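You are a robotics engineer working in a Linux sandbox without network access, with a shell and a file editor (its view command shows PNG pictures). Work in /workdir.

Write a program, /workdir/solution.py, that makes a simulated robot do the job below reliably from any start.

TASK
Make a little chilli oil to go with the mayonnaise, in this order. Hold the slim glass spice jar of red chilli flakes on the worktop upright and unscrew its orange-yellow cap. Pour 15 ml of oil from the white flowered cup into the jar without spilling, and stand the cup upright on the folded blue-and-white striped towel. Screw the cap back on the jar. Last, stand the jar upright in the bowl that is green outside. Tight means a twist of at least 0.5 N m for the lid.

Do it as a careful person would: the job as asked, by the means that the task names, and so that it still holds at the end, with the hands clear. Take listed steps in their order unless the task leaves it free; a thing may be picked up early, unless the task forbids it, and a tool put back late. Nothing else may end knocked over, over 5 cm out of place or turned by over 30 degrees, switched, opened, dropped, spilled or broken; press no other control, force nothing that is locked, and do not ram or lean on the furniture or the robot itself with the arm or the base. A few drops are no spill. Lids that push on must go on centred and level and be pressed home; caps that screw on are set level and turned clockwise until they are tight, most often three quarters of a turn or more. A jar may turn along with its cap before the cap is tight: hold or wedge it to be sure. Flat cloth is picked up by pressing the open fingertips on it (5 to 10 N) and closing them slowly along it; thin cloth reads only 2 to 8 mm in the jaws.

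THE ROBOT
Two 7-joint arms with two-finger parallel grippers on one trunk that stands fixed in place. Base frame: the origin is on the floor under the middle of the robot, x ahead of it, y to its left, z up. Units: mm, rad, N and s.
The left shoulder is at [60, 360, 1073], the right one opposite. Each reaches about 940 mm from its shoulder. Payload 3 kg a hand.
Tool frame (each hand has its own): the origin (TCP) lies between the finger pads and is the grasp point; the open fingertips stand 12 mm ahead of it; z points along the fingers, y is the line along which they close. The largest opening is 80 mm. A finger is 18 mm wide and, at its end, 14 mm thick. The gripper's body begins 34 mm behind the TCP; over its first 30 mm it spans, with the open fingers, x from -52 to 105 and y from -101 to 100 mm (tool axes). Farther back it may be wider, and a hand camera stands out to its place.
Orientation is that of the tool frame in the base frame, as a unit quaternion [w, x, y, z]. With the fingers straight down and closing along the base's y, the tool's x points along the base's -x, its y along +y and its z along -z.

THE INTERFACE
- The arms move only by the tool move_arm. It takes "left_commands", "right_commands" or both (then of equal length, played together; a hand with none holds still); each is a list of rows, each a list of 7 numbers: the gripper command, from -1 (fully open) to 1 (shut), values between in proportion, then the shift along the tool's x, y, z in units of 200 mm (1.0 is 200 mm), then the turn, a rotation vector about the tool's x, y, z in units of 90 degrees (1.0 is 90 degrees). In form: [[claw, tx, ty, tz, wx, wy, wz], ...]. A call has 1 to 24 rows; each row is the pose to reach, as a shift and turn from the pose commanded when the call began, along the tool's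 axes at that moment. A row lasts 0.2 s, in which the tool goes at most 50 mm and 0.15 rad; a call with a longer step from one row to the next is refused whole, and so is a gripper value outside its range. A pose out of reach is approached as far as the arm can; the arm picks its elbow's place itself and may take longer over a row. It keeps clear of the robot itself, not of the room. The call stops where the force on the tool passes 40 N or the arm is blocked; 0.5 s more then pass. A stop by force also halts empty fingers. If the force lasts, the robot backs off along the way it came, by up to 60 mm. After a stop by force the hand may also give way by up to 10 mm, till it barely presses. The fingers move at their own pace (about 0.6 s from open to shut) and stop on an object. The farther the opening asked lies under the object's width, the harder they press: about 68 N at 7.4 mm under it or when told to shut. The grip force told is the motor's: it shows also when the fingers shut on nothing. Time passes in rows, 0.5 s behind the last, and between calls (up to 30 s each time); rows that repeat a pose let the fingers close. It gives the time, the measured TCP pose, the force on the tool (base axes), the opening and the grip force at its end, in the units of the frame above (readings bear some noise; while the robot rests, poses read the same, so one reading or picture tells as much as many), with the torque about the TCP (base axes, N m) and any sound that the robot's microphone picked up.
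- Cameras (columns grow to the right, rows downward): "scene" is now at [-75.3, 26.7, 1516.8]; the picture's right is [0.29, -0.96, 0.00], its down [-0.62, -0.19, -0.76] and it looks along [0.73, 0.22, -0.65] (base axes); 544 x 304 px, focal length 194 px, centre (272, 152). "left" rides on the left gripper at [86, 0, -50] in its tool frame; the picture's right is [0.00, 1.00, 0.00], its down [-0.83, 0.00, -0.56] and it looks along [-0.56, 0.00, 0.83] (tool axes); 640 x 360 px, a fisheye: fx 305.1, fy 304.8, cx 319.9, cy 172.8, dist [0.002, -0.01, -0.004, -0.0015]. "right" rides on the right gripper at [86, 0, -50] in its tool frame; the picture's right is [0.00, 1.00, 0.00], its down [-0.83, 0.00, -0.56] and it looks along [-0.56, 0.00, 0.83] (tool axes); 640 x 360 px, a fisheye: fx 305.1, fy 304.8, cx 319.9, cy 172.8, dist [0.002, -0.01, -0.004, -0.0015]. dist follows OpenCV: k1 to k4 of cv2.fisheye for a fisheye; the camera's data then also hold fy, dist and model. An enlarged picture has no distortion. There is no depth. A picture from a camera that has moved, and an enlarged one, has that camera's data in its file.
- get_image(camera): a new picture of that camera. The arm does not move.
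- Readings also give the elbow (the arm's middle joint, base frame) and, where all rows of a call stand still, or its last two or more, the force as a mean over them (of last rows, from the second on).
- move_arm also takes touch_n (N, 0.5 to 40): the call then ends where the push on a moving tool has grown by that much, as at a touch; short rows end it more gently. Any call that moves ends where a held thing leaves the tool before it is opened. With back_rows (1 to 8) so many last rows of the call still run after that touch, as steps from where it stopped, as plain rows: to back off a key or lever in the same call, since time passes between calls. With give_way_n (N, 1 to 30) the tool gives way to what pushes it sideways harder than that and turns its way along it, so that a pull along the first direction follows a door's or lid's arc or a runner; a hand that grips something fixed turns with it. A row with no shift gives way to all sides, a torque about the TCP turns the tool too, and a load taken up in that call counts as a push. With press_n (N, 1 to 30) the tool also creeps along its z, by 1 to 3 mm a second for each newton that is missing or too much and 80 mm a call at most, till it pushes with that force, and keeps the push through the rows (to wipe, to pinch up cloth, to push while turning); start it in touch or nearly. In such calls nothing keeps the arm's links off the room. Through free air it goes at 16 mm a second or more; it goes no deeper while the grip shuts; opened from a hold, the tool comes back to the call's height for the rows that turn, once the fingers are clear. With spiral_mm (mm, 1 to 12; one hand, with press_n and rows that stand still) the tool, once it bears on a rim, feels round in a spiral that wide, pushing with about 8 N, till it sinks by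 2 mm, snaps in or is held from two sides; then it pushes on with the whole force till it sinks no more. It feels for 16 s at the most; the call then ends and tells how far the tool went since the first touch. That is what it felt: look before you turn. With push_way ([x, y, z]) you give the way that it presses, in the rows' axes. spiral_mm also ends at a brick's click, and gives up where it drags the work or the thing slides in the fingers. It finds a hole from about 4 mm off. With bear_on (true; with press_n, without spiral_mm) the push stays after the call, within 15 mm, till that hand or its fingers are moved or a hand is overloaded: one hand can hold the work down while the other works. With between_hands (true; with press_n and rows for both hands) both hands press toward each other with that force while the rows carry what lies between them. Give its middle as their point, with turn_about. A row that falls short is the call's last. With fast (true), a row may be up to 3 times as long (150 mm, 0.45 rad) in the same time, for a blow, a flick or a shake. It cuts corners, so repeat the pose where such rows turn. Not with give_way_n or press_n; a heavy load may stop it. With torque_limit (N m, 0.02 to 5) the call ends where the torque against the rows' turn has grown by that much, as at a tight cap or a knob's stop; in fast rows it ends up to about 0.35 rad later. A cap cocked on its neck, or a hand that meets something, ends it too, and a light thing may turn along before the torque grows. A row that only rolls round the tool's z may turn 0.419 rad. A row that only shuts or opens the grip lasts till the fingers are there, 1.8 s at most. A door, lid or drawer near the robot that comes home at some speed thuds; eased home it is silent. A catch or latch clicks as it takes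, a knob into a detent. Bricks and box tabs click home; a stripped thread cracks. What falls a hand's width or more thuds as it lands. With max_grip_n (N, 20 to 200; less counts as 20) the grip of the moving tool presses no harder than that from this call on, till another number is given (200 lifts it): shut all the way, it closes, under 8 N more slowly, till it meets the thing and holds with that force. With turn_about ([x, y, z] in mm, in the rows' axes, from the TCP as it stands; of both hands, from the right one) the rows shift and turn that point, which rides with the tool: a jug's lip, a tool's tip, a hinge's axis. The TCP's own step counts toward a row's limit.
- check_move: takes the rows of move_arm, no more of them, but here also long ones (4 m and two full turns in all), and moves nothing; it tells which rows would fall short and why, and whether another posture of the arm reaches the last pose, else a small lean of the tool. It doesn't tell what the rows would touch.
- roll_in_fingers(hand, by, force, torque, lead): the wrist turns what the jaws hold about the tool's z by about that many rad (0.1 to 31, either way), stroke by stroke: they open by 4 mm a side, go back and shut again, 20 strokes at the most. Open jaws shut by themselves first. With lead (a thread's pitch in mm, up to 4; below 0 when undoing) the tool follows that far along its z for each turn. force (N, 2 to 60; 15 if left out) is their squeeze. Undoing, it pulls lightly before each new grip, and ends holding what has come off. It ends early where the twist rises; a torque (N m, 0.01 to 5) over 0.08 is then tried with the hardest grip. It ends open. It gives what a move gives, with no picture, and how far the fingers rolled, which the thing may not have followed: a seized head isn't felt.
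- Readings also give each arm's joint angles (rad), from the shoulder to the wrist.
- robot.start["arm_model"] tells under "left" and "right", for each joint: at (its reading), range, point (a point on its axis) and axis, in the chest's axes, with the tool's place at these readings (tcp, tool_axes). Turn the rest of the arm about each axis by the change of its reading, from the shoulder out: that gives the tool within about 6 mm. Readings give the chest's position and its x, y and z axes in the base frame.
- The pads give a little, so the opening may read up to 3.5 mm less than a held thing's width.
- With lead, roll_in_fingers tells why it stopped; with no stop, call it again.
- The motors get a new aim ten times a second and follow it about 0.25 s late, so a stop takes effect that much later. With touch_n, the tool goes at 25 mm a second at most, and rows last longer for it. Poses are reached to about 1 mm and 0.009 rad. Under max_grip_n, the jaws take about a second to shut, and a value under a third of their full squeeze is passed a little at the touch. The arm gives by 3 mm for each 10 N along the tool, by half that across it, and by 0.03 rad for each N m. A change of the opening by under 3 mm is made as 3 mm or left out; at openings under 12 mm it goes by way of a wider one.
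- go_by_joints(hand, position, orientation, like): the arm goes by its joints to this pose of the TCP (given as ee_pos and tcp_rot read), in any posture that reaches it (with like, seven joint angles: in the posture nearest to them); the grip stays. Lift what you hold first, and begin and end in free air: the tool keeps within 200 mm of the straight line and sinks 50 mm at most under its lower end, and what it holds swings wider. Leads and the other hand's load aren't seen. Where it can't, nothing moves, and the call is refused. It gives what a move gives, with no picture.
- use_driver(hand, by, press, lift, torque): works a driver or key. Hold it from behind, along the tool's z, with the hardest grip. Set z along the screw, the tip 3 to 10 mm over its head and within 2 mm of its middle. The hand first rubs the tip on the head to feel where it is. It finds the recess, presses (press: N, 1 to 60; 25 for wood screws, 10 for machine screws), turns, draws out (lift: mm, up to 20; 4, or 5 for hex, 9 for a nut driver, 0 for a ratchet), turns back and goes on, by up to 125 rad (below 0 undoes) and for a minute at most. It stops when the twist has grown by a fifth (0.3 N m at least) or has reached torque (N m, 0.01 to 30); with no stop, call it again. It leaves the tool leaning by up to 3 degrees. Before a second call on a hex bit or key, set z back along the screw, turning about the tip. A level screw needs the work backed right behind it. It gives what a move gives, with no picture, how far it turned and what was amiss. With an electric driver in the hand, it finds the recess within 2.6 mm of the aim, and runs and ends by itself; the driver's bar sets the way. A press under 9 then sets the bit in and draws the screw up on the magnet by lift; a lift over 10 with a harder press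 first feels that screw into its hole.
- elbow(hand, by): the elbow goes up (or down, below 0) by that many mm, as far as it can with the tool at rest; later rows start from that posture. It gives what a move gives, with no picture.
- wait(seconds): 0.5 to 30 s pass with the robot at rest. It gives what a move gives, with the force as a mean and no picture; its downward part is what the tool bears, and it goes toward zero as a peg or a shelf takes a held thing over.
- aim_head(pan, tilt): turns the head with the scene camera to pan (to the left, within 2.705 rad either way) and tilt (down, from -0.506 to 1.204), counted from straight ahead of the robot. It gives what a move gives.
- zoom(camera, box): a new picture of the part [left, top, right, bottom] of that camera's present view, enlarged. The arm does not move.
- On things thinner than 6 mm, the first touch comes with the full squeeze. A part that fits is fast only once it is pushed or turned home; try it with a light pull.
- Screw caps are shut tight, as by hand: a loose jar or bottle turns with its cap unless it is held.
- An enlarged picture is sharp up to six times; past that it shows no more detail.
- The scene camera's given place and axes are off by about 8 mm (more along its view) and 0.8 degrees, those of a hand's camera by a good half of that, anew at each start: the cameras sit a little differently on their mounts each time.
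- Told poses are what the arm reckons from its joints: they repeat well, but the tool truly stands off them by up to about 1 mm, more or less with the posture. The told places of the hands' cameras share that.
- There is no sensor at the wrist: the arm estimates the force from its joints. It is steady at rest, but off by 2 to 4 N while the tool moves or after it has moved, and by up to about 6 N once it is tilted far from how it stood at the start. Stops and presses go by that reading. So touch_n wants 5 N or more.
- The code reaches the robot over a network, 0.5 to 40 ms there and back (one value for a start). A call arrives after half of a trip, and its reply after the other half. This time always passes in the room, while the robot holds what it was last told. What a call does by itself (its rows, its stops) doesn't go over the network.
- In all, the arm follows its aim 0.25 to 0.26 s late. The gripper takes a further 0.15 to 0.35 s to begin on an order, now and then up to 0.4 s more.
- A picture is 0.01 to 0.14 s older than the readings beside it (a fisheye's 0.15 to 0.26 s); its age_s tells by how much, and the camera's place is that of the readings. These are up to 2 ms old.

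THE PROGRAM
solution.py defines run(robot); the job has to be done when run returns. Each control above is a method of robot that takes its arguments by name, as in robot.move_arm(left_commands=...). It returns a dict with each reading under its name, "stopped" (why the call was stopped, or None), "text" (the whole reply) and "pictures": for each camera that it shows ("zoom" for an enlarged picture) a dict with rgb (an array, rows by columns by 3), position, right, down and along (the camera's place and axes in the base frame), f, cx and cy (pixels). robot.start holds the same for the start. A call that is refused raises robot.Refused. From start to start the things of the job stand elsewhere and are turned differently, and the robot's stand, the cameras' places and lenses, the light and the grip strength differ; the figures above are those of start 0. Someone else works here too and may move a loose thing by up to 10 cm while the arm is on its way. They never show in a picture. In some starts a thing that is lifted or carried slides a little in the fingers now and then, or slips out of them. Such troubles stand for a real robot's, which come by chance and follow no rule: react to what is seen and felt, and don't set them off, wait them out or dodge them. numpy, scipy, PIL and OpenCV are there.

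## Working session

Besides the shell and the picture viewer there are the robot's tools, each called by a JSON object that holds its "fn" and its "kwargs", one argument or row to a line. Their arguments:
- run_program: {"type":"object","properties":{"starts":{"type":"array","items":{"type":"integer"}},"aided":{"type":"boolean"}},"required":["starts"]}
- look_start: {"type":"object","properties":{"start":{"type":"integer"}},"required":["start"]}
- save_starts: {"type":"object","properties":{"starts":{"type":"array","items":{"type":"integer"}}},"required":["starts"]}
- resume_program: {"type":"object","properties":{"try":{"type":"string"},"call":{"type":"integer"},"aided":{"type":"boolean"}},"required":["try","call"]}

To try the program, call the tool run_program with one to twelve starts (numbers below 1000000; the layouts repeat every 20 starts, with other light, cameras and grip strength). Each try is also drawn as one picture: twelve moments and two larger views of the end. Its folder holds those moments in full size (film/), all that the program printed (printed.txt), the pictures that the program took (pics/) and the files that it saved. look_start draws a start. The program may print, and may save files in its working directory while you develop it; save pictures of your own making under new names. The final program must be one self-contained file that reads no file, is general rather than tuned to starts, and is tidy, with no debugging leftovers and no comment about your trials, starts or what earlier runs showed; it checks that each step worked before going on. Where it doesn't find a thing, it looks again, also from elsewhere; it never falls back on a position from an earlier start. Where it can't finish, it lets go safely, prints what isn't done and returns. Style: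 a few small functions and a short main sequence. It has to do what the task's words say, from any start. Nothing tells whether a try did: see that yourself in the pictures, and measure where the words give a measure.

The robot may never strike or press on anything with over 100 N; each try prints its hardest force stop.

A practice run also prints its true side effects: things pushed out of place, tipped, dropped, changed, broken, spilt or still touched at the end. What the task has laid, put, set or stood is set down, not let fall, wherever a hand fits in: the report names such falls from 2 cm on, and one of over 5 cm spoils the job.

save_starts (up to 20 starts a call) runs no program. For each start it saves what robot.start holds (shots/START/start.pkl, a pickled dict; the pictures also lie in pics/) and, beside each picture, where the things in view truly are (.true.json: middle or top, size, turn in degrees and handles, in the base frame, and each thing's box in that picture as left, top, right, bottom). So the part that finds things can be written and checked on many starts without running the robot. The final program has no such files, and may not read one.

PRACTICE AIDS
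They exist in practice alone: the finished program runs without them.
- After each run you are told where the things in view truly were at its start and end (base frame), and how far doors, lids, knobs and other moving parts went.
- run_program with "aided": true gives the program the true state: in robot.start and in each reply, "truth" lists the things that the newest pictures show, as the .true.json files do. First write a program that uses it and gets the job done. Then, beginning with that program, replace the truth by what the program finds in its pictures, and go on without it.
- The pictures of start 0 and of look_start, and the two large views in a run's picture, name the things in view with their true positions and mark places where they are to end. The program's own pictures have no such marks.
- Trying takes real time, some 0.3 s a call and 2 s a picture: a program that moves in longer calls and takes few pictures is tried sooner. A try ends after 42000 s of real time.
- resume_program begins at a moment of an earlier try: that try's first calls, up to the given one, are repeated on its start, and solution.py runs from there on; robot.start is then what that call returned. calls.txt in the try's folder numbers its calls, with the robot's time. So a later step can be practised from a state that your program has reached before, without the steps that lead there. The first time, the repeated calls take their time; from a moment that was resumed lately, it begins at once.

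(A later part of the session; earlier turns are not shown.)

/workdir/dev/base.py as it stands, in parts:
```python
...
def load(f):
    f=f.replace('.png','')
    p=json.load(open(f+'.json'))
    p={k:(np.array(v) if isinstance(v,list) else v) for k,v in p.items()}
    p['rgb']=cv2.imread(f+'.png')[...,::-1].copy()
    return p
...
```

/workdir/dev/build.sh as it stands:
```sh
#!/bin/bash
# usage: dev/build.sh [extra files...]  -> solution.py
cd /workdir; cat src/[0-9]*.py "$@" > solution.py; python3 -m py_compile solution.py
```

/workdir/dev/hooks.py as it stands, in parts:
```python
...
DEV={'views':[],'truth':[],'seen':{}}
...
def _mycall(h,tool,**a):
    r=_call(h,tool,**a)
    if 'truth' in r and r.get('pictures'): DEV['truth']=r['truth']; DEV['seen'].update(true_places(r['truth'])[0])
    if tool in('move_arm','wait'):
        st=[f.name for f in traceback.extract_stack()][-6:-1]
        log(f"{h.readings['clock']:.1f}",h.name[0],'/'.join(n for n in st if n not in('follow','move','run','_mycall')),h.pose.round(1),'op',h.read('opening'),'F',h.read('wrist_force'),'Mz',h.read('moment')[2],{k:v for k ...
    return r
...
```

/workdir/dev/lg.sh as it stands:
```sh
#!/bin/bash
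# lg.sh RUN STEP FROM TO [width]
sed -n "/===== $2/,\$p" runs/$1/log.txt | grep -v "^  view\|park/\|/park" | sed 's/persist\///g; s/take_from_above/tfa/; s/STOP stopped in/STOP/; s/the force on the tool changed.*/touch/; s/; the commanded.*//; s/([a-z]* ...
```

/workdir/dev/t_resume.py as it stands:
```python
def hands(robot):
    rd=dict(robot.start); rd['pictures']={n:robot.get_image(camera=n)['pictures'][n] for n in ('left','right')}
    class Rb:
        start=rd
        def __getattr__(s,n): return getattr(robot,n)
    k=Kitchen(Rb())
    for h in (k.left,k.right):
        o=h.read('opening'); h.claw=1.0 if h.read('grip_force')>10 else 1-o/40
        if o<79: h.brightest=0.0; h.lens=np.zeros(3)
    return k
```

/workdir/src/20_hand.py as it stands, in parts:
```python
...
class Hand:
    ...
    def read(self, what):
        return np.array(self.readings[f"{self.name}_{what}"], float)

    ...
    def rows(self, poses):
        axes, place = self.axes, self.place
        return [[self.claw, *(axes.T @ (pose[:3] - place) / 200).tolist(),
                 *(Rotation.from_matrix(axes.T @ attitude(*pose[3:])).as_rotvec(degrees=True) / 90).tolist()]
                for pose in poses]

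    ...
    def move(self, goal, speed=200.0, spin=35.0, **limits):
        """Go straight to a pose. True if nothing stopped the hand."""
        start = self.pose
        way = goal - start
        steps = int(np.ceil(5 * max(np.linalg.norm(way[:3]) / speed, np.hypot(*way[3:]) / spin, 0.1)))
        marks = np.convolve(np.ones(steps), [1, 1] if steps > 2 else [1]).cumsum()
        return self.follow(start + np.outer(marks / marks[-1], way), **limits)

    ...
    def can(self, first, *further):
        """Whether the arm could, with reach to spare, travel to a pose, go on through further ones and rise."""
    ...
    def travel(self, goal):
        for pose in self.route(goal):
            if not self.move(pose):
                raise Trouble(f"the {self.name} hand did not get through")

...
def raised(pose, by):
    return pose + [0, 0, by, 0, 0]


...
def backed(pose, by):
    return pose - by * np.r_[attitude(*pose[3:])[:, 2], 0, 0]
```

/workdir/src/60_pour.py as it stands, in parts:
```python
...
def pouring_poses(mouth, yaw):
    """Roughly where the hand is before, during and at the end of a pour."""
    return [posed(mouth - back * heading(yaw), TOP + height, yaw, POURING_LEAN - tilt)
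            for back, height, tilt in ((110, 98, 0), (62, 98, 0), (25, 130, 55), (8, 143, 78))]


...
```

{"fn": "run_program", "kwargs": {
  "starts": [100,118,120,140,142,144,147,149,151,157],
  "aided": true
}}

```text
start 100: the program ran to its end; ended at 503 s after 353 calls; force stops 0; side effects: none; picture: runs/031_start100/film.png
truly, at the start (base frame, mm): chilli flakes jar middle [907.0, 316.0, 950.0], turned 56.0 degrees; flowered cup middle [587.0, -34.0, 943.0], turned 12.0 degrees; folded tea towel middle [704.0, 458.0, 908.0], turned 158.0 degrees; dip bowl top [692.0, -241.0, 908.0], turned -164.0 degrees; green bowl middle [692.0, -241.0, 934.0], turned -164.0 degrees
truly, at the end (base frame, mm): chilli flakes jar middle [690.0, -240.0, 958.0], turned 10.0 degrees; flowered cup middle [693.0, 465.0, 959.0], turned 31.0 degrees; folded tea towel middle [704.0, 458.0, 908.0], turned 158.0 degrees; dip bowl top [692.0, -241.0, 908.0], turned -164.0 degrees; lid middle [690.0, -240.0, 1003.0], turned 138.0 degrees; green bowl middle [692.0, -241.0, 934.0], turned -164.0 degrees
truly, parts that move: kitchen scale tare button slides from 0 (shut) to 2 (open) mm: -0 at the start, -0 to -0 on the way, -0 at the end; kettle switch turns from 0 (shut) to 14 (open) degrees: 0 at the start, 0 to 0 on the way, 0 at the end; kettle lid turns from 0 (shut) to 82 (open) degrees: -0 at the start, -0 to -0 on the way, -0 at the end; top drawer slides from 0 (shut) to 475 (open) mm: 0 at the start, 0 to 0 on the way, 0 at the end; second drawer slides from 0 (shut) to 475 (open) mm: 0 at the start, 0 to 0 on the way, 0 at the end; blender turbo key slides from 0 (shut) to 2 (open) mm: -0 at the start, -0 to -0 on the way, -0 at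 the end; blender on key slides from 0 (shut) to 2 (open) mm: -0 at the start, -0 to -0 on the way, -0 at the end; speed dial turns from 0 (shut) to 160 (open) degrees: 0 at the start, 0 to 0 on the way, 0 at the end
t 503 depths [21.36, 21.3, 16.91]
All done.

start 118: the program ran to its end; ended at 1996 s after 1168 calls; force stops 0; side effects: tea towel was pushed out of place; picture: runs/031_start118/film.png
truly, at the start (base frame, mm): chilli flakes jar middle [844.0, 154.0, 950.0], turned 64.0 degrees; flowered cup middle [724.0, -108.0, 943.0], turned 173.0 degrees; folded tea towel middle [645.0, 170.0, 908.0], turned 167.0 degrees; dip bowl top [699.0, -494.0, 908.0], turned -126.0 degrees; lid middle [844.0, 154.0, 994.0], turned 64.0 degrees
truly, at the end (base frame, mm): chilli flakes jar middle [600.0, -61.0, 950.0], turned 42.0 degrees; flowered cup middle [748.0, 308.0, 959.0], turned -31.0 degrees; folded tea towel middle [687.0, 256.0, 908.0], turned 180.0 degrees; dip bowl top [699.0, -494.0, 908.0], turned -126.0 degrees; lid middle [599.0, -196.0, 909.0], turned 61.0 degrees; green bowl middle [699.0, -494.0, 934.0], turned -126.0 degrees
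truly, parts that move: kitchen scale tare button slides from 0 (shut) to 2 (open) mm: -0 at the start, -0 to -0 on the way, -0 at the end; top drawer slides from 0 (shut) to 475 (open) mm: 0 at the start, 0 to 0 on the way, 0 at the end; socket switch turns from -9 (shut) to 9 (open) degrees: 9 at the start, 9 to 9 on the way, 9 at the end; second drawer slides from 0 (shut) to 475 (open) mm: 0 at the start, 0 to 0 on the way, 0 at the end; kettle switch turns from 0 (shut) to 14 (open) degrees: 0 at the start, 0 to 0 on the way, 0 at the end; kettle lid turns from 0 (shut) to 82 (open) degrees: -0 at the start, -0 to -0 on the way, -0 at the end
pour_oil: the oil does not run
pour_oil: the oil does not run
pour_oil: the oil does not run
pour_oil: the oil does not run
pour_oil: the oil does not run
pour_oil: the oil does not run
pour_oil: the oil does not run
pour_oil: the oil does not run
t 1996 depths [26.51, 26.55, 26.33, 26.31, 26.31, 26.3, 26.15, 26.54, 26.29, 25.93, 25.94, 25.93, 25.92, 25.71, 26.52, 26.52, 26.26, 26.25, 26.25, 26.3, 25.88, 26.52, 26.52, 26.2, 26.26, 26.31, 26.31, 26.29, 26.48, 26.51, 26.24, 26.23, 26.26, 26.25, 26.21, 26.51, 26.02, 26.24, 26.24, 26.27, 26.24, 26.07, 26.5, 26.33, 25.99, 26.03, 26.26, 26.28, 26.27, 26.49, 26.54, 26.24, 26.29, 26.08, 26.27, 26.29]
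Not done: pour oil, stand cup on towel, shut jar, stand jar in bowl

start 120: the program ran to its end; ended at 527 s after 364 calls; force stops 0; side effects: none; picture: runs/031_start120/film.png
truly, at the start (base frame, mm): chilli flakes jar middle [907.0, 316.0, 950.0], turned 56.0 degrees; flowered cup middle [587.0, -34.0, 943.0], turned 12.0 degrees; folded tea towel middle [704.0, 458.0, 908.0], turned 158.0 degrees; dip bowl top [692.0, -241.0, 908.0], turned -164.0 degrees; green bowl middle [692.0, -241.0, 934.0], turned -164.0 degrees
truly, at the end (base frame, mm): chilli flakes jar middle [693.0, -243.0, 958.0], turned -1.0 degrees; flowered cup middle [689.0, 463.0, 959.0], turned 50.0 degrees; folded tea towel middle [704.0, 458.0, 908.0], turned 158.0 degrees; dip bowl top [692.0, -241.0, 908.0], turned -164.0 degrees; lid middle [693.0, -243.0, 1003.0], turned 122.0 degrees; green bowl middle [692.0, -241.0, 934.0], turned -164.0 degrees
truly, parts that move: top drawer slides from 0 (shut) to 475 (open) mm: 0 at the start, 0 to 0 on the way, 0 at the end; kitchen scale tare button slides from 0 (shut) to 2 (open) mm: -0 at the start, -0 to -0 on the way, -0 at the end; kettle switch turns from 0 (shut) to 14 (open) degrees: 0 at the start, 0 to 0 on the way, 0 at the end; kettle lid turns from 0 (shut) to 82 (open) degrees: -0 at the start, -0 to -0 on the way, -0 at the end; socket switch turns from -9 (shut) to 9 (open) degrees: 9 at the start, 9 to 9 on the way, 9 at the end; second drawer slides from 0 (shut) to 475 (open) mm: 0 at the start, 0 to 0 on the way, 0 at the end; blender turbo key slides from 0 (shut) to 2 (open) mm: -0 at the start, -0 to -0 on the way, -0 at the end; blender on key slides from 0 (shut) to 2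 (open) mm: -0 at the start, -0 to -0 on the way, -0 at the end
t 527 depths [25.96, 25.96, 20.76]
All done.

start 140: the program ran to its end; ended at 745 s after 499 calls; force stops 0; side effects: none; picture: runs/031_start140/film.png
truly, at the start (base frame, mm): chilli flakes jar middle [907.0, 316.0, 950.0], turned 56.0 degrees; flowered cup middle [587.0, -34.0, 943.0], turned 12.0 degrees; folded tea towel middle [704.0, 458.0, 908.0], turned 158.0 degrees; dip bowl top [692.0, -241.0, 908.0], turned -164.0 degrees
truly, at the end (base frame, mm): chilli flakes jar middle [693.0, -243.0, 958.0], turned -123.0 degrees; flowered cup middle [688.0, 463.0, 959.0], turned 46.0 degrees; folded tea towel middle [704.0, 458.0, 908.0], turned 158.0 degrees; dip bowl top [692.0, -241.0, 908.0], turned -164.0 degrees; lid middle [693.0, -243.0, 1002.0], turned 4.0 degrees; green bowl middle [692.0, -241.0, 934.0], turned -164.0 degrees
truly, parts that move: top drawer slides from 0 (shut) to 475 (open) mm: 0 at the start, 0 to 0 on the way, 0 at the end; kitchen scale tare button slides from 0 (shut) to 2 (open) mm: -0 at the start, -0 to -0 on the way, -0 at the end; kettle switch turns from 0 (shut) to 14 (open) degrees: 0 at the start, 0 to 0 on the way, 0 at the end; kettle lid turns from 0 (shut) to 82 (open) degrees: -0 at the start, -0 to -0 on the way, -0 at the end; socket switch turns from -9 (shut) to 9 (open) degrees: 9 at the start, 9 to 9 on the way, 9 at the end; second drawer slides from 0 (shut) to 475 (open) mm: 0 at the start, 0 to 0 on the way, 0 at the end; blender turbo key slides from 0 (shut) to 2 (open) mm: -0 at the start, -0 to -0 on the way, -0 at the end; blender on key slides from 0 (shut) to 2 (open) mm: -0 at the start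, -0 to -0 on the way, -0 at the end
open_jar: the jar slipped or met something
open_jar: the jar does not stand where it was put
pour_oil: the oil cannot be gauged
pour_oil: the cup slipped or met something
t 745 depths [23.27, 23.28, 23.31, 23.3, 18.41]
All done.

start 142: the program ran to its end; ended at 518 s after 336 calls; force stops 0; side effects: none; picture: runs/031_start142/film.png
truly, at the start (base frame, mm): chilli flakes jar middle [812.0, 268.0, 950.0], turned 42.0 degrees; flowered cup middle [543.0, -65.0, 943.0], turned 25.0 degrees; folded tea towel middle [613.0, 161.0, 908.0], turned -70.0 degrees; dip bowl top [611.0, -264.0, 908.0], turned -163.0 degrees; green bowl middle [611.0, -264.0, 934.0], turned -163.0 degrees; lid middle [812.0, 268.0, 994.0], turned 42.0 degrees
truly, at the end (base frame, mm): chilli flakes jar middle [609.0, -264.0, 958.0], turned -12.0 degrees; flowered cup middle [607.0, 171.0, 959.0], turned 18.0 degrees; folded tea towel middle [613.0, 161.0, 908.0], turned -70.0 degrees; dip bowl top [611.0, -264.0, 908.0], turned -163.0 degrees; lid middle [609.0, -264.0, 1003.0], turned 117.0 degrees; green bowl middle [611.0, -264.0, 934.0], turned -163.0 degrees
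truly, parts that move: blender turbo key slides from 0 (shut) to 2 (open) mm: -0 at the start, -0 to -0 on the way, -0 at the end; kitchen scale tare button slides from 0 (shut) to 2 (open) mm: -0 at the start, -0 to -0 on the way, -0 at the end; top drawer slides from 0 (shut) to 475 (open) mm: 0 at the start, 0 to 0 on the way, 0 at the end; second drawer slides from 0 (shut) to 475 (open) mm: 0 at the start, 0 to 0 on the way, 0 at the end; kettle switch turns from 0 (shut) to 14 (open) degrees: 0 at the start, 0 to 0 on the way, 0 at the end; kettle lid turns from 0 (shut) to 82 (open) degrees: -0 at the start, -0 to -0 on the way, -0 at the end; socket switch turns from -9 (shut) to 9 (open) degrees: 9 at the start, 9 to 9 on the way, 9 at the end; blender on key slides from 0 (shut) to 2 (open) mm: -0 at the start, -0 to -0 on the way, -0 at the end
t 518 depths [21.03, 21.05, 16.21]
All done.

start 144: the program ran to its end; ended at 505 s after 344 calls; force stops 0; side effects: none; picture: runs/031_start144/film.png
truly, at the start (base frame, mm): chilli flakes jar middle [883.0, 171.0, 950.0], turned 91.0 degrees; flowered cup middle [725.0, 52.0, 943.0], turned 62.0 degrees; folded tea towel middle [797.0, 431.0, 908.0], turned -45.0 degrees; dip bowl top [703.0, -300.0, 908.0], turned 97.0 degrees; green bowl middle [703.0, -300.0, 934.0], turned 97.0 degrees
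truly, at the end (base frame, mm): chilli flakes jar middle [703.0, -303.0, 958.0], turned 50.0 degrees; flowered cup middle [772.0, 422.0, 959.0], turned 99.0 degrees; folded tea towel middle [797.0, 431.0, 908.0], turned -45.0 degrees; dip bowl top [703.0, -300.0, 908.0], turned 97.0 degrees; lid middle [703.0, -303.0, 1002.0], turned 169.0 degrees; green bowl middle [703.0, -300.0, 934.0], turned 97.0 degrees
truly, parts that move: kitchen scale tare button slides from 0 (shut) to 2 (open) mm: -0 at the start, -0 to -0 on the way, -0 at the end; kettle switch turns from 0 (shut) to 14 (open) degrees: 0 at the start, 0 to 0 on the way, 0 at the end; socket switch turns from -9 (shut) to 9 (open) degrees: 9 at the start, 9 to 9 on the way, 9 at the end; kettle lid turns from 0 (shut) to 82 (open) degrees: -0 at the start, -0 to -0 on the way, -0 at the end; top drawer slides from 0 (shut) to 475 (open) mm: 0 at the start, 0 to 0 on the way, 0 at the end; second drawer slides from 0 (shut) to 475 (open) mm: 0 at the start, 0 to 0 on the way, 0 at the end; blender turbo key slides from 0 (shut) to 2 (open) mm: -0 at the start, -0 to -0 on the way, -0 at the end; blender on key slides from 0 (shut) to 2 (open) mm: -0 at the start, -0 to -0 on the way, -0 at the end
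t 505 depths [22.69, 22.74, 17.58]
All done.

start 147: the program ran to its end; ended at 486 s after 310 calls; force stops 0; side effects: none; picture: runs/031_start147/film.png
truly, at the start (base frame, mm): chilli flakes jar middle [698.0, 226.0, 950.0], turned 44.0 degrees; flowered cup middle [516.0, 15.0, 943.0], turned -1.0 degrees; folded tea towel middle [488.0, 344.0, 908.0], turned -14.0 degrees; dip bowl top [488.0, -365.0, 908.0], turned -141.0 degrees; lid middle [698.0, 226.0, 994.0], turned 44.0 degrees; speed dial middle [832.0, -341.0, 1269.0], turned to 0.0 degrees (shut 0.0, open 160.0); stick blender middle [819.0, -346.0, 1171.0], turned -70.0 degrees
truly, at the end (base frame, mm): chilli flakes jar middle [487.0, -364.0, 958.0], turned -3.0 degrees; flowered cup middle [490.0, 352.0, 959.0], turned -2.0 degrees; folded tea towel middle [488.0, 344.0, 908.0], turned -14.0 degrees; dip bowl top [488.0, -365.0, 908.0], turned -141.0 degrees; lid middle [487.0, -364.0, 1003.0], turned 123.0 degrees; green bowl middle [488.0, -365.0, 934.0], turned -141.0 degrees; blender turbo key middle [795.0, -354.0, 1203.0], slid to -0.0 (shut 0.0, open 2.0); blender on key middle [801.0, -352.0, 1227.0], slid to -0.0 (shut 0.0, open 2.0); stick blender middle [819.0, -346.0, 1171.0], turned -70.0 degrees; blender shaft middle [770.0, -363.0, 1000.0], turned -70.0 degrees; blending beaker middle [743.0, -373.0, 977.0], turned -90.0 degrees; speed dial middle [832.0, -341.0, 1269.0], turned to 0.0 degrees (shut 0.0, open 160.0)
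truly, parts that move: speed dial turns from 0 (shut) to 160 (open) degrees: 0 at the start, 0 to 0 on the way, 0 at the end; kitchen scale tare button slides from 0 (shut) to 2 (open) mm: -0 at the start, -0 to -0 on the way, -0 at the end; socket switch turns from -9 (shut) to 9 (open) degrees: 9 at the start, 9 to 9 on the way, 9 at the end; kettle switch turns from 0 (shut) to 14 (open) degrees: 0 at the start, 0 to 0 on the way, 0 at the end; kettle lid turns from 0 (shut) to 82 (open) degrees: -0 at the start, -0 to -0 on the way, -0 at the end; top drawer slides from 0 (shut) to 475 (open) mm: 0 at the start, 0 to 0 on the way, 0 at the end; blender turbo key slides from 0 (shut) to 2 (open) mm: -0 at the start, -0 to -0 on the way, -0 at the end; second drawer slides from 0 (shut) to 475 (open) mm: 0 at the start, 0 to 0 on the way, 0 at the end
t 486 depths [21.63, 21.67, 17.24]
All done.

start 149: the program ran to its end; ended at 460 s after 293 calls; force stops 0; side effects: none; picture: runs/031_start149/film.png
truly, at the start (base frame, mm): chilli flakes jar middle [671.0, 88.0, 950.0], turned -118.0 degrees; flowered cup middle [462.0, 12.0, 943.0], turned 30.0 degrees; folded tea towel middle [449.0, 365.0, 908.0], turned 150.0 degrees; dip bowl top [461.0, -377.0, 908.0], turned 50.0 degrees; blender turbo key middle [795.0, -354.0, 1203.0], slid to -0.0 (shut 0.0, open 2.0); stick blender middle [819.0, -346.0, 1171.0], turned -70.0 degrees; blender shaft middle [770.0, -363.0, 1000.0], turned -70.0 degrees; green bowl middle [461.0, -377.0, 934.0], turned 50.0 degrees; blending beaker middle [743.0, -373.0, 977.0], turned -90.0 degrees; lid middle [671.0, 88.0, 994.0], turned -118.0 degrees
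truly, at the end (base frame, mm): chilli flakes jar middle [461.0, -380.0, 958.0], turned 178.0 degrees; flowered cup middle [447.0, 360.0, 959.0], turned 20.0 degrees; folded tea towel middle [449.0, 365.0, 908.0], turned 150.0 degrees; dip bowl top [461.0, -377.0, 908.0], turned 50.0 degrees; lid middle [461.0, -380.0, 1002.0], turned -55.0 degrees; green bowl middle [461.0, -377.0, 934.0], turned 50.0 degrees; blender turbo key middle [795.0, -354.0, 1203.0], slid to -0.0 (shut 0.0, open 2.0); blender on key middle [801.0, -352.0, 1227.0], slid to -0.0 (shut 0.0, open 2.0); stick blender middle [819.0, -346.0, 1171.0], turned -70.0 degrees; blender shaft middle [770.0, -363.0, 1000.0], turned -70.0 degrees; blending beaker middle [743.0, -373.0, 977.0], turned -90.0 degrees; speed dial middle [832.0, -341.0, 1269.0], turned to 0.0 degrees (shut 0.0, open 160.0)
truly, parts that move: blender turbo key slides from 0 (shut) to 2 (open) mm: -0 at the start, -0 to -0 on the way, -0 at the end; kitchen scale tare button slides from 0 (shut) to 2 (open) mm: -0 at the start, -0 to -0 on the way, -0 at the end; socket switch turns from -9 (shut) to 9 (open) degrees: 9 at the start, 9 to 9 on the way, 9 at the end; kettle switch turns from 0 (shut) to 14 (open) degrees: 0 at the start, 0 to 0 on the way, 0 at the end; kettle lid turns from 0 (shut) to 82 (open) degrees: -0 at the start, -0 to -0 on the way, -0 at the end; blender on key slides from 0 (shut) to 2 (open) mm: -0 at the start, -0 to -0 on the way, -0 at the end; top drawer slides from 0 (shut) to 475 (open) mm: 0 at the start, 0 to 0 on the way, 0 at the end; speed dial turns from 0 (shut) to 160 (open) degrees: 0 at the start, 0 to 0 on the way, 0 at the end
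t 460 depths [23.1, 23.13, 18.05]
All done.

start 151: the program ran to its end; ended at 525 s after 343 calls; force stops 0; side effects: none; picture: runs/031_start151/film.png
truly, at the start (base frame, mm): chilli flakes jar middle [699.0, 275.0, 950.0], turned -132.0 degrees; flowered cup middle [547.0, 113.0, 943.0], turned -77.0 degrees; folded tea towel middle [498.0, 491.0, 908.0], turned -43.0 degrees; dip bowl top [552.0, -242.0, 908.0], turned 160.0 degrees; lid middle [699.0, 275.0, 994.0], turned -132.0 degrees
truly, at the end (base frame, mm): chilli flakes jar middle [551.0, -242.0, 958.0], turned 157.0 degrees; flowered cup middle [506.0, 494.0, 959.0], turned -40.0 degrees; folded tea towel middle [498.0, 491.0, 908.0], turned -43.0 degrees; dip bowl top [552.0, -242.0, 908.0], turned 160.0 degrees; lid middle [551.0, -242.0, 1002.0], turned -79.0 degrees; green bowl middle [552.0, -242.0, 934.0], turned 160.0 degrees; blender turbo key middle [845.0, -304.0, 1203.0], slid to -0.0 (shut 0.0, open 2.0); blender on key middle [851.0, -302.0, 1227.0], slid to -0.0 (shut 0.0, open 2.0)
truly, parts that move: blender turbo key slides from 0 (shut) to 2 (open) mm: -0 at the start, -0 to -0 on the way, -0 at the end; blender on key slides from 0 (shut) to 2 (open) mm: -0 at the start, -0 to -0 on the way, -0 at the end; speed dial turns from 0 (shut) to 160 (open) degrees: 0 at the start, 0 to 0 on the way, 0 at the end; kitchen scale tare button slides from 0 (shut) to 2 (open) mm: -0 at the start, -0 to -0 on the way, -0 at the end; top drawer slides from 0 (shut) to 475 (open) mm: 0 at the start, 0 to 0 on the way, 0 at the end; socket switch turns from -9 (shut) to 9 (open) degrees: 9 at the start, 9 to 9 on the way, 9 at the end; kettle switch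 turns from 0 (shut) to 14 (open) degrees: 0 at the start, 0 to 0 on the way, 0 at the end; kettle lid turns from 0 (shut) to 82 (open) degrees: -0 at the start, -0 to -0 on the way, -0 at the end
t 525 depths [23.36, 23.34, 18.48]
All done.

start 157: the program ran to its end; ended at 490 s after 313 calls; force stops 0; side effects: none; picture: runs/031_start157/film.png
truly, at the start (base frame, mm): chilli flakes jar middle [586.0, 113.0, 950.0], turned 126.0 degrees; flowered cup middle [377.0, -58.0, 943.0], turned -76.0 degrees; folded tea towel middle [543.0, 339.0, 908.0], turned 78.0 degrees; dip bowl top [455.0, -329.0, 908.0], turned 97.0 degrees; lid middle [586.0, 113.0, 994.0], turned 126.0 degrees; speed dial middle [782.0, -391.0, 1269.0], turned to 0.0 degrees (shut 0.0, open 160.0); stick blender middle [769.0, -396.0, 1171.0], turned -70.0 degrees; green bowl middle [455.0, -329.0, 934.0], turned 97.0 degrees; blender shaft middle [720.0, -413.0, 1000.0], turned -70.0 degrees
truly, at the end (base frame, mm): chilli flakes jar middle [454.0, -330.0, 958.0], turned 79.0 degrees; flowered cup middle [552.0, 346.0, 959.0], turned -40.0 degrees; folded tea towel middle [543.0, 339.0, 908.0], turned 78.0 degrees; dip bowl top [455.0, -329.0, 908.0], turned 97.0 degrees; lid middle [454.0, -330.0, 1002.0], turned -155.0 degrees; green bowl middle [455.0, -329.0, 934.0], turned 97.0 degrees; blender turbo key middle [745.0, -404.0, 1203.0], slid to -0.0 (shut 0.0, open 2.0); blender on key middle [751.0, -402.0, 1227.0], slid to -0.0 (shut 0.0, open 2.0); stick blender middle [769.0, -396.0, 1171.0], turned -70.0 degrees; blender shaft middle [720.0, -413.0, 1000.0], turned -70.0 degrees; speed dial middle [782.0, -391.0, 1269.0], turned to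 0.0 degrees (shut 0.0, open 160.0); blending beaker middle [693.0, -423.0, 977.0], turned -90.0 degrees
truly, parts that move: speed dial turns from 0 (shut) to 160 (open) degrees: 0 at the start, 0 to 0 on the way, 0 at the end; kitchen scale tare button slides from 0 (shut) to 2 (open) mm: -0 at the start, -0 to -0 on the way, -0 at the end; socket switch turns from -9 (shut) to 9 (open) degrees: 9 at the start, 9 to 9 on the way, 9 at the end; blender turbo key slides from 0 (shut) to 2 (open) mm: -0 at the start, -0 to -0 on the way, -0 at the end; kettle lid turns from 0 (shut) to 82 (open) degrees: -0 at the start, -0 to -0 on the way, -0 at the end; kettle switch turns from 0 (shut) to 14 (open) degrees: 0 at the start, 0 to 0 on the way, 0 at the end; top drawer slides from 0 (shut) to 475 (open) mm: 0 at the start, 0 to 0 on the way, 0 at the end; blender on key slides from 0 (shut) to 2 (open) mm: -0 at the start, -0 to -0 on the way, -0 at the end
t 490 depths [19.39, 19.46, 15.18]
All done.
```

```bash
cd /workdir; bash dev/lg.sh 031_start118 pour_oil 1 48 330
```

```text
===== pour_oil
231.7 l sight/travel/_sounds [748.4 330.4 1089.8 250.1 44. ] op 80.0 F [1. 1.5 1. ] Mz -0.26 
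233.2 l sight/travel/_sounds [748.7 330.1 1016.2 249.7 44. ] op 80.0 F [1.2 1.3 1.7] Mz -0.22 
 spot cup 1 [734.6 291.7 985. ] 390.0 err 0.7 0.6
234.4 l pour_oil/take_cup/take/grip/_sounds [748.7 330.1 1016.1 249.7 44. ] op 80.0 F [1.2 1.3 1.8] Mz -0.21 
235.5 l take/travel/_sounds [748.6 331.1 1016.2 250.2 44.1] op 80.0 F [1.5 1.7 1.7] Mz -0.31 
236.8 l take_cup/take/_sounds [743. 314. 997.9 250.2 44.1] op 80.0 F [0.3 2.7 2.1] Mz -0.2 
239.1 l take_cup/take/_sounds [734.8 292.4 973.7 249.7 43.5] op 80.0 F [1.9 1.5 2.6] Mz -0.35 {'touch_n': 12} 
240.7 l pour_oil/take_cup/take/grip/_sounds [734.9 292.3 972.8 249.6 43.6] op 74.6 F [1.9 1.1 2.7] Mz -0.31 
245.2 l pour_oil/__init__/_myg/gauge/_sounds [734.9 292.3 972.8 249.6 43.6] op 74.6 F [1.9 1.1 2.7] Mz -0.3 {'seconds': 4} 
 gauge depth 26.51 upright 43.86 [9.5 0.3 -9.4]
247.1 l pour_oil/carry/_sounds [734.4 292. 997.7 249.7 43.8] op 74.6 F [2.1 1.8 -1.9] Mz -0.36 
252.4 l pour_oil/carry/_sounds [666.7 32.3 998.7 235.4 43.4] op 74.6 F [0.6 2.8 -0.6] Mz -0.19 
253.3 l pour_oil/carry/_sounds [666.7 33.1 997.9 234.8 43.4] op 74.6 F [0.4 1.5 -0.5] Mz -0.19 
257.9 l pour_oil/_myg/gauge/_sounds [666.7 33.1 998. 234.8 43.4] op 74.6 F [0.3 1.5 -0.5] Mz -0.19 {'seconds': 4} 
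 gauge depth 26.55 upright 43.56 [9.5 -0. -9.2]
259.8 l pour_oil/carry/_sounds [646.1 4.1 999.7 234.8 43.6] op 74.6 F [0.1 3.1 -0.7] Mz -0.1 
 spot jar 1 [598.4 -61.6 1000. ] open err 1.5 1.0
263.2 l pour_oil/tip/_sounds [634.5 -10.6 1012.2 235.1 23.5] op 74.6 F [0.7 1.1 -2. ] Mz -0.18 
266.5 l pour_oil/tip/_sounds [625.7 -22.9 1026.5 235.1 3.9] op 74.2 F [1.3 1.6 -2.5] Mz -0.01 
268.4 l pour_oil/tip/_sounds [628.9 -17.5 1018.5 235.1 15.7] op 74.2 F [0.7 1. -0.9] Mz -0.03 
270.4 l pour_oil/tip/_sounds [628.9 -17.6 1018.5 235.1 15.7] op 74.2 F [0.7 1. -1.1] Mz -0.04 {'seconds': 1.5} 
275.7 l pour_oil/tip/_sounds [644.8 4. 998.5 234.9 43.7] op 74.2 F [0.4 0.9 -0.6] Mz -0.32 
280.3 l pour_oil/_myg/gauge/_sounds [644.6 3.8 997.8 234.8 43.7] op 74.2 F [0.3 0.9 -0.2] Mz -0.32 {'seconds': 4} 
 gauge depth 26.33 upright 43.62 [11.4 0.3 -7.6]
281.6 l pour_oil/carry/_sounds [645.5 5.7 998.7 234.9 43.7] op 74.2 F [-0.3 0.5 -0.4] Mz -0.38 
 spot jar 1 [599. -60.5 1000. ] open err 0.2 1.1
285.0 l pour_oil/tip/_sounds [636.3 -7.6 1013.7 235.3 23.1] op 74.2 F [1. 0.8 -1.3] Mz -0.16 
288.3 l pour_oil/tip/_sounds [627.8 -21.6 1027.8 234.9 3.4] op 74.2 F [0.8 0.4 -2.4] Mz -0.01 
290.2 l pour_oil/tip/_sounds [623.4 -22.6 1033.9 234.9 -4.8] op 74.2 F [1.5 0. -3.8] Mz -0.02 ['left hand out of reach, approached as far as the arm can: row 6 (row 6: joint 1, 7 at its end (1 is at the shoulder); short by 4.0 mm and 0.035 rad)']
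291.9 l pour_oil/tip/_sounds [628.9 -18.6 1025. 234.9 6.9] op 74.2 F [0.8 -0.1 -1.5] Mz -0.04 
293.9 l pour_oil/tip/_sounds [628.8 -18.7 1025. 234.9 6.9] op 74.2 F [0.8 -0.1 -1.5] Mz -0.04 {'seconds': 1.5} 
299.4 l pour_oil/tip/_sounds [647.1 6.5 998.6 235.2 43.9] op 73.6 F [0.3 1.3 -1. ] Mz -0.19 
303.9 l pour_oil/_myg/gauge/_sounds [646.9 6.3 998.6 235.1 43.9] op 73.6 F [-0.1 1.2 -1.2] Mz -0.15 {'seconds': 4} 
 gauge depth 26.31 upright 43.57 [12. 0.4 -6.3]
305.2 l pour_oil/carry/_sounds [646.7 7.4 999. 235.1 43.5] op 73.6 F [-0.5 0.4 -0.9] Mz -0.2 
 spot jar 1 [598.4 -61.5 1000. ] open err 1.4 1.0
308.6 l pour_oil/tip/_sounds [637.2 -7.3 1014.5 234.9 23.4] op 73.6 F [0.6 1.6 -2.4] Mz -0.22 
311.8 l pour_oil/tip/_sounds [626.3 -21. 1028.8 235.1 3.9] op 73.6 F [1.6 1.3 -3.7] Mz -0.03 
313.8 l pour_oil/tip/_sounds [623.4 -24. 1034.9 234.7 -5. ] op 73.6 F [1.2 0. -3.6] Mz 0.01 ['left hand out of reach, approached as far as the arm can: row 6 (row 6: joint 1, 7 at its end (1 is at the shoulder); short by 3.0 mm and 0.035 rad)']
315.5 l pour_oil/tip/_sounds [628.4 -19.3 1026.4 235. 7.1] op 73.6 F [0.3 -0.6 -2.2] Mz 0.03 
317.5 l pour_oil/tip/_sounds [628.4 -19.3 1026.5 235. 7. ] op 73.6 F [0.4 -0.6 -2.2] Mz 0.03 {'seconds': 1.5} 
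322.8 l pour_oil/tip/_sounds [646.6 6.8 999. 235. 43.7] op 73.6 F [0.9 0.1 -0.9] Mz -0.27 
327.4 l pour_oil/_myg/gauge/_sounds [646.6 6.6 999. 235. 43.7] op 73.6 F [0.9 0.1 -0.8] Mz -0.28 {'seconds': 4} 
 gauge depth 26.31 upright 43.51 [11.8 0.2 -6.2]
328.6 l pour_oil/carry/_sounds [646.5 6.5 999.3 235. 43.7] op 73.6 F [1. 0.2 -0.8] Mz -0.27 
 spot jar 1 [598.3 -61.3 1000. ] open err 1.2 1.2
332.0 l pour_oil/tip/_sounds [636.1 -7.1 1014.4 235. 23.1] op 73.6 F [1.1 0.2 -2.5] Mz -0.2 
```

```bash
cd /workdir && bash dev/lg.sh 031_start118 pour_oil 60 175 170 | grep -v "gauge\|spot jar\|seconds" | awk '!/tip/ || /out of reach/' | head -60; grep -c "out of reach" runs/03*_start*/log.txt runs/02[45]_start*/log.txt | grep -v ":0"
```

```text
360.6 l pour_oil/tip/_sounds [623. -24.1 1034.9 234.7 -5.1] op 73.6 F [0.9 0.8 -3.6] Mz -0.01 ['left hand out of reach, approached as far as the arm can: row 6 (row 6: jo
375.5 l pour_oil/carry/_sounds [646. 6.6 999.3 234.7 43.6] op 73.6 F [-0.1 1.3 -0.9] Mz -0.21 
384.0 l pour_oil/tip/_sounds [622.3 -24.1 1034.5 235. -5. ] op 73.6 F [1. 0.6 -2.8] Mz -0.01 ['left hand out of reach, approached as far as the arm can: row 6 (row 6: joi
394.2 l clear_hands/_sounds [646.1 6.7 999.2 234.9 43.4] op 73.6 F [1.4 0.9 -0.1] Mz -0.32 
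395.4 l clear_hands/_sounds [646.3 6.6 999.5 234.9 43.4] op 73.6 F [1.4 1. -0.1] Mz -0.32 
396.5 l clear_hands/_sounds [646.3 7.3 999.3 235.3 43.7] op 73.6 F [1.2 0.9 1.2] Mz -0.26 
397.6 l clear_hands/_sounds [647.1 6.9 999.9 234.9 43.4] op 73.6 F [1. 0.6 0.3] Mz -0.19 
398.7 l clear_hands/_sounds [646.1 5.6 997.7 234.9 43.9] op 73.6 F [0.8 1.6 -0.6] Mz -0.2 
399.9 l clear_hands/_sounds [645.8 4.7 999.4 234.9 43.5] op 73.6 F [0.8 0.7 -1.4] Mz -0.33 
401.6 l clear_hands/_sounds [666.4 32.1 998.1 235.3 43.6] op 73.6 F [0.1 0.8 -0.8] Mz -0.31 
406.9 l clear_hands/_sounds [736.1 292.4 998.2 249.1 43.7] op 73.6 F [0.9 0.8 -1.2] Mz -0.23 
407.8 l clear_hands/_sounds [734.9 292.3 997.9 250.1 43.2] op 73.6 F [1. 2.3 -0.4] Mz -0.22 
409.6 l clear_hands/set_down/_sounds [734.1 291.8 978.5 249.9 44. ] op 73.6 F [0.9 2.7 -0.9] Mz -0.2 {'touch_n': 10} 
411.7 l clear_hands/set_down/_sounds [734.7 291.3 974.1 249.9 44. ] op 73.6 F [1.5 2.9 -0.8] Mz -0.32 {'touch_n': 6} STOP row 8 touch
412.6 l clear_hands/let_go/grip/_sounds [734.8 292.2 974.1 249.9 44. ] op 80.0 F [0.8 2.3 1.4] Mz -0.27 
414.3 l clear_hands/let_go/_sounds [749.3 331.1 1017. 249.9 44. ] op 80.0 F [1.1 0.8 0.3] Mz -0.32 
415.1 l clear_hands/let_go/grip/_sounds [749.3 331.1 1017. 249.9 44. ] op 80.0 F [1.1 0.9 0.4] Mz -0.34 
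423.6 r survey/travel/_sounds [541.1 -190.3 1219.3 179.7 29.9] op 80.0 F [-0.8 -2.3 0.3] Mz -0.09 
425.7 l survey/travel/_sounds [539.4 258.9 1219.4 180. 30. ] op 80.0 F [0. 1. 1.9] Mz -0.12 
427.7 r survey/travel/_sounds [609.7 -120.5 1220.3 179.9 8.3] op 80.0 F [-1. 0.1 -0.6] Mz 0.01 
429.7 l survey/travel/_sounds [639.7 210. 1220.7 179.8 4.4] op 80.0 F [-0.8 -0.6 -0.6] Mz 0.0 
 spot cap 4 [598.3 -194.6 909. ] err 0.7 1.4
 spot towel 4 [641.5 179.5 917. ] err 3.5 9.5
 spot cup 4 [730.5 284.8 985. ] 390.0 err 0.9 -2.1
 spot bowl 4 [696.8 -491.6 968. ] err 2.2 2.4
442.2 l sight/travel/_sounds [750.9 321.9 1091.3 242.4 43.8] op 80.0 F [1. 3.3 2.4] Mz -0.12 
443.5 l sight/travel/_sounds [749.8 321.9 1016.2 241.9 43.9] op 80.0 F [1. 1. 2.9] Mz -0.22 
 spot cup 1 [732. 286.5 985. ] 22.0 err 0.1 -0.7
444.7 l pour_oil/take_cup/take/grip/_sounds [749.9 321.8 1016.4 241.9 43.9] op 80.0 F [1. 1.1 2.9] Mz -0.21 
445.8 l take/travel/_sounds [751.5 323.6 1016.5 241.9 43.9] op 80.0 F [0.5 1.3 2.2] Mz -0.26 
447.1 l take_cup/take/_sounds [744. 307.7 997.9 241.9 44.6] op 80.0 F [0.6 1.6 0.9] Mz -0.18 
449.4 l take_cup/take/_sounds [731.6 286.9 972.7 241.8 43.9] op 80.0 F [1.1 2.5 2. ] Mz -0.2 {'touch_n': 12} 
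451.1 l pour_oil/take_cup/take/grip/_sounds [731.7 286.7 972.7 241.9 43.9] op 74.9 F [1.1 3. 1.9] Mz -0.21 
457.5 l pour_oil/carry/_sounds [732. 286.3 998. 241.9 43.9] op 74.9 F [0.5 0.7 -1.6] Mz -0.39 
462.8 l pour_oil/carry/_sounds [664.7 33.4 998.8 235.4 43.6] op 74.6 F [1.9 2.7 6.1] Mz -0.31 
463.5 l pour_oil/carry/_sounds [664.5 33.4 998.8 234.9 43.8] op 74.6 F [1.3 3.4 5.9] Mz -0.29 
470.2 l pour_oil/carry/_sounds [641.2 -0.5 1007.8 234.9 44.1] op 74.6 F [1.5 1.6 -0.1] Mz -0.23 
478.4 l pour_oil/tip/_sounds [617.4 -33.9 1030.5 234.8 -1.1] op 74.6 F [0.4 -0.5 -3.7] Mz -0.07 ['left hand out of reach, approached as far as the arm can: row 4 (row 4: 
493.3 l pour_oil/carry/_sounds [640.4 -2.7 1007.8 234.9 43.8] op 74.6 F [1.4 0.4 -0.4] Mz -0.33 
501.7 l pour_oil/tip/_sounds [616.4 -34.6 1030.1 234.5 -1.4] op 74.6 F [0.2 0.2 -4.5] Mz -0.02 ['left hand out of reach, approached as far as the arm can: row 5 (row 5: j
516.7 l pour_oil/carry/_sounds [639.8 -3.5 1008.1 235.1 44.1] op 74.6 F [0.9 1.4 -1.5] Mz -0.26 
525.0 l pour_oil/tip/_sounds [616.1 -34.2 1030. 235. -1.7] op 74.6 F [1.5 0. -3.4] Mz -0.02 ['left hand out of reach, approached as far as the arm can: row 5 (row 5: join
540.0 l pour_oil/carry/_sounds [640.1 -4.3 1008.2 234.9 43.5] op 74.6 F [0.7 2.2 0.2] Mz -0.16 
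548.2 l pour_oil/tip/_sounds [617.7 -34.6 1029.3 234.9 -1. ] op 74.6 F [0.1 -0.9 -4.8] Mz -0.11 ['left hand out of reach, approached as far as the arm can: row 4 (row 4: 
563.1 l pour_oil/carry/_sounds [639.4 -3.9 1008.1 235.2 43.9] op 74.6 F [0.6 1.1 -0.5] Mz -0.25 
571.2 l pour_oil/tip/_sounds [616.7 -34.7 1029.5 235.2 -1. ] op 74.6 F [-0.4 -0.2 -3.5] Mz -0.03 ['left hand out of reach, approached as far as the arm can: row 4 (row 4:
586.2 l pour_oil/carry/_sounds [640.7 -2.9 1008.1 235. 44.1] op 74.6 F [1.4 1.1 -0.4] Mz -0.28 
594.5 l pour_oil/tip/_sounds [617. -34.5 1030.1 234.7 -2. ] op 74.6 F [0.2 0. -3.3] Mz 0.0 ['left hand out of reach, approached as far as the arm can: row 5 (row 5: joint
604.7 l clear_hands/_sounds [640.1 -4.1 1007.7 234.8 43.6] op 74.6 F [-0.6 1.5 -1. ] Mz -0.18 
605.9 l clear_hands/_sounds [640.1 -3.5 1009.1 235.2 43.6] op 74.6 F [-0.1 1.2 -0.7] Mz -0.14 
607.0 l clear_hands/_sounds [640.1 -3.6 1008.4 235.3 44.4] op 74.6 F [-0.1 0.9 -1.2] Mz -0.15 
608.1 l clear_hands/_sounds [640. -3.8 1007.9 234.9 43.7] op 74.6 F [0.2 2.2 -0.6] Mz -0.08 
609.2 l clear_hands/_sounds [640.1 -3. 1008.5 234.7 44. ] op 74.6 F [0.2 1. -1.5] Mz -0.23 
runs/030_start120/log.txt:1
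runs/031_start118/log.txt:45
runs/024_start100/log.txt:1
runs/024_start114/log.txt:1
runs/025_start100/log.txt:1
runs/025_start120/log.txt:16
```

```bash
cd /workdir && cat dev/kin.py; python3 - <<'E'
import pickle,glob
d=pickle.load(open(glob.glob('shots/*/start.pkl')[0],'rb'))
for j in d['arm_model']['left']['joints'] if 'joints' in d['arm_model']['left'] else d['arm_model']['left'].items(): print(j)
E
```

```text
import numpy as np, pickle
from dev.base import *
S0=pickle.load(open('/workdir/shots/0/start.pkl','rb'))
class Arm:
    def __init__(s,h,start=S0):
        m=start['arm_model'][h]; s.q0=np.array(m['at']); s.lim=np.array(m['range'])
        c=np.array(start['chest position'])
        s.P=np.array(m['point'])+c; s.A=np.array([unit(a) for a in m['axis']]); s.t=np.array(m['tcp'])+c
        s.R=np.array(m['tool_axes']).T
    def fk(s,q):
        R=np.eye(3); t=np.zeros(3); P=[];A=[]
        for i in range(7):
            P.append(R@s.P[i]+t); A.append(R@s.A[i])
            Ri=rot(s.A[i]*(q[i]-s.q0[i])); t=R@(s.P[i]-Ri@s.P[i])+t; R=R@Ri
        return R@s.t+t,R@s.R,np.array(P),np.array(A)
    def ik(s,p,R,q,n=60,w=0.3,ref=None):
        q=np.array(q,float); mid=s.lim.mean(1); half=(s.lim[:,1]-s.lim[:,0])/2
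        for k in range(n):
            t,T,P,A=s.fk(q)
            e=np.r_[(p-t)/300,rotvec(R@T.T)]
            J=np.r_[np.cross(A,t-P).T/300,A.T]
            Jp=J.T@np.linalg.inv(J@J.T+1e-3*np.eye(6))
            g=-((q-mid)/half)**5*w if ref is None else (np.array(ref)-q)*w
            dq=Jp@e+(np.eye(7)-Jp@J)@g*(k<n-6)
            q=np.clip(q+dq*min(1,0.4/np.abs(dq).max().clip(1e-9)),s.lim[:,0],s.lim[:,1])
        t,T,P,A=s.fk(q)
        return q,np.linalg.norm(p-t)+300*np.linalg.norm(rotvec(R@T.T))
    def margin(s,q): return np.minimum(q-s.lim[:,0],s.lim[:,1]-q).min()
def tool(az,pitch,cam_up):
    az,pitch=np.radians([az,pitch]); h=np.array([np.cos(az),np.sin(az),0]); Z=np.array([0,0,1.])
    z=h*np.cos(pitch)-Z*np.sin(pitch); x=(h*np.sin(pitch)+Z*np.cos(pitch))*(1 if cam_up else -1)
    return np.column_stack([x,np.cross(z,x),z])
('at', [0.16214, -0.21642, 0.1672, 1.71461, 0.03787, 1.64096, 0.32585])
('range', [[-2.86234, 2.86234], [-1.72788, 1.72788], [-2.86234, 2.86234], [0.10472, 3.03687], [-2.86234, 2.86234], [-0.57596, 3.12414], [-3.64774, 2.07694]])
('point', [[60.0, 360.0, 0.0], [60.0, 360.0, 0.0], [-7.0, 371.0, 308.6], [69.2, 344.6, 326.1], [425.5, 220.2, 435.1], [425.5, 220.2, 435.1], [508.6, 191.7, 328.0]])
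('axis', [[0.0, 0.0, -1.0], [0.1615, 0.9869, 0.0], [0.212, -0.0347, -0.9767], [0.3196, 0.9469, 0.0357], [-0.9444, 0.3214, -0.0696], [0.3223, 0.9466, -0.0021], [0.0012, 0.0018, 1.0]])
('slides', [False, False, False, False, False, False, False])
('tcp', [508.5, 191.5, 228.0])
('tool_axes', [[-1.0, 0.0024, 0.0012], [0.0024, 1.0, -0.0018], [-0.0012, -0.0018, -1.0]])
```

```bash
cd /workdir && grep -n " 22[0-9]\.[0-9] s\| 23[01]\.[0-9] s\| 259\.8 s" runs/031_start118/calls.txt | tr '\n' ';' | cut -c1-900; sed -i "s/'Mz',h.read('moment')\[2\],/'Mz',h.read('moment')[2],'q',np.degrees(h.read('joint angles')).round().astype(int),/" dev/hooks.py; cat > dev/t_q.py <<'E'
def run(robot):
    k=hands(robot); h=k.left; DEV['step']='q'
    def q(t): print(t,h.pose.round(0),np.degrees(h.read('joint angles')).round(),h.read('elbow').round())
    q('start')
    mouth=np.array([598.4,-61.6,1000])
    pose=np.array([734.8,292.3,973,250,44.])
    for yaw in (235,225,215):
        P=pouring_poses(mouth,yaw)
        print(yaw,'can',h.can(backed(pose,60),pose,raised(pose,25),*P))
    yaw=235; P=pouring_poses(mouth,yaw)
    up=lambda p:raised(p,0)
    h.travel(backed(pose,60)); q('vantage')
    h.travel(raised(P[0],90)); q('beside')
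    for yaw in (235,225,215,205):
        P=[raised(p,90) for p in pouring_poses(mouth,yaw)]
        fine=np.concatenate([np.linspace(a,b,8)[1:] for a,b in zip(P,P[1:])])
        print(yaw,robot.check_move(left_commands=h.rows(fine))['text'][:300])
    for yaw in (235,220):
        P=[raised(p,90) for p in pouring_poses(mouth,yaw)]
        for p in P+P[::-1]:
            ok=h.move(p,speed=60,spin=15); q(f'{yaw} {ok}')
E
bash dev/build.sh dev/hooks.py dev/t_resume.py dev/t_q.py
```

```text
166:166 220.5 s move_arm;167:167 222.4 s move_arm;168:168 223.6 s move_arm;169:169 223.6 s get_image;170:170 225.4 s move_arm;171:171 228.1 s move_arm;172:172 228.2 s check_move;173:173 228.2 s check_move;174:174 228.2 s check_move;175:175 231.7 s move_arm;190:190 259.8 s move_arm;191:191 259.8 s get_image;
```

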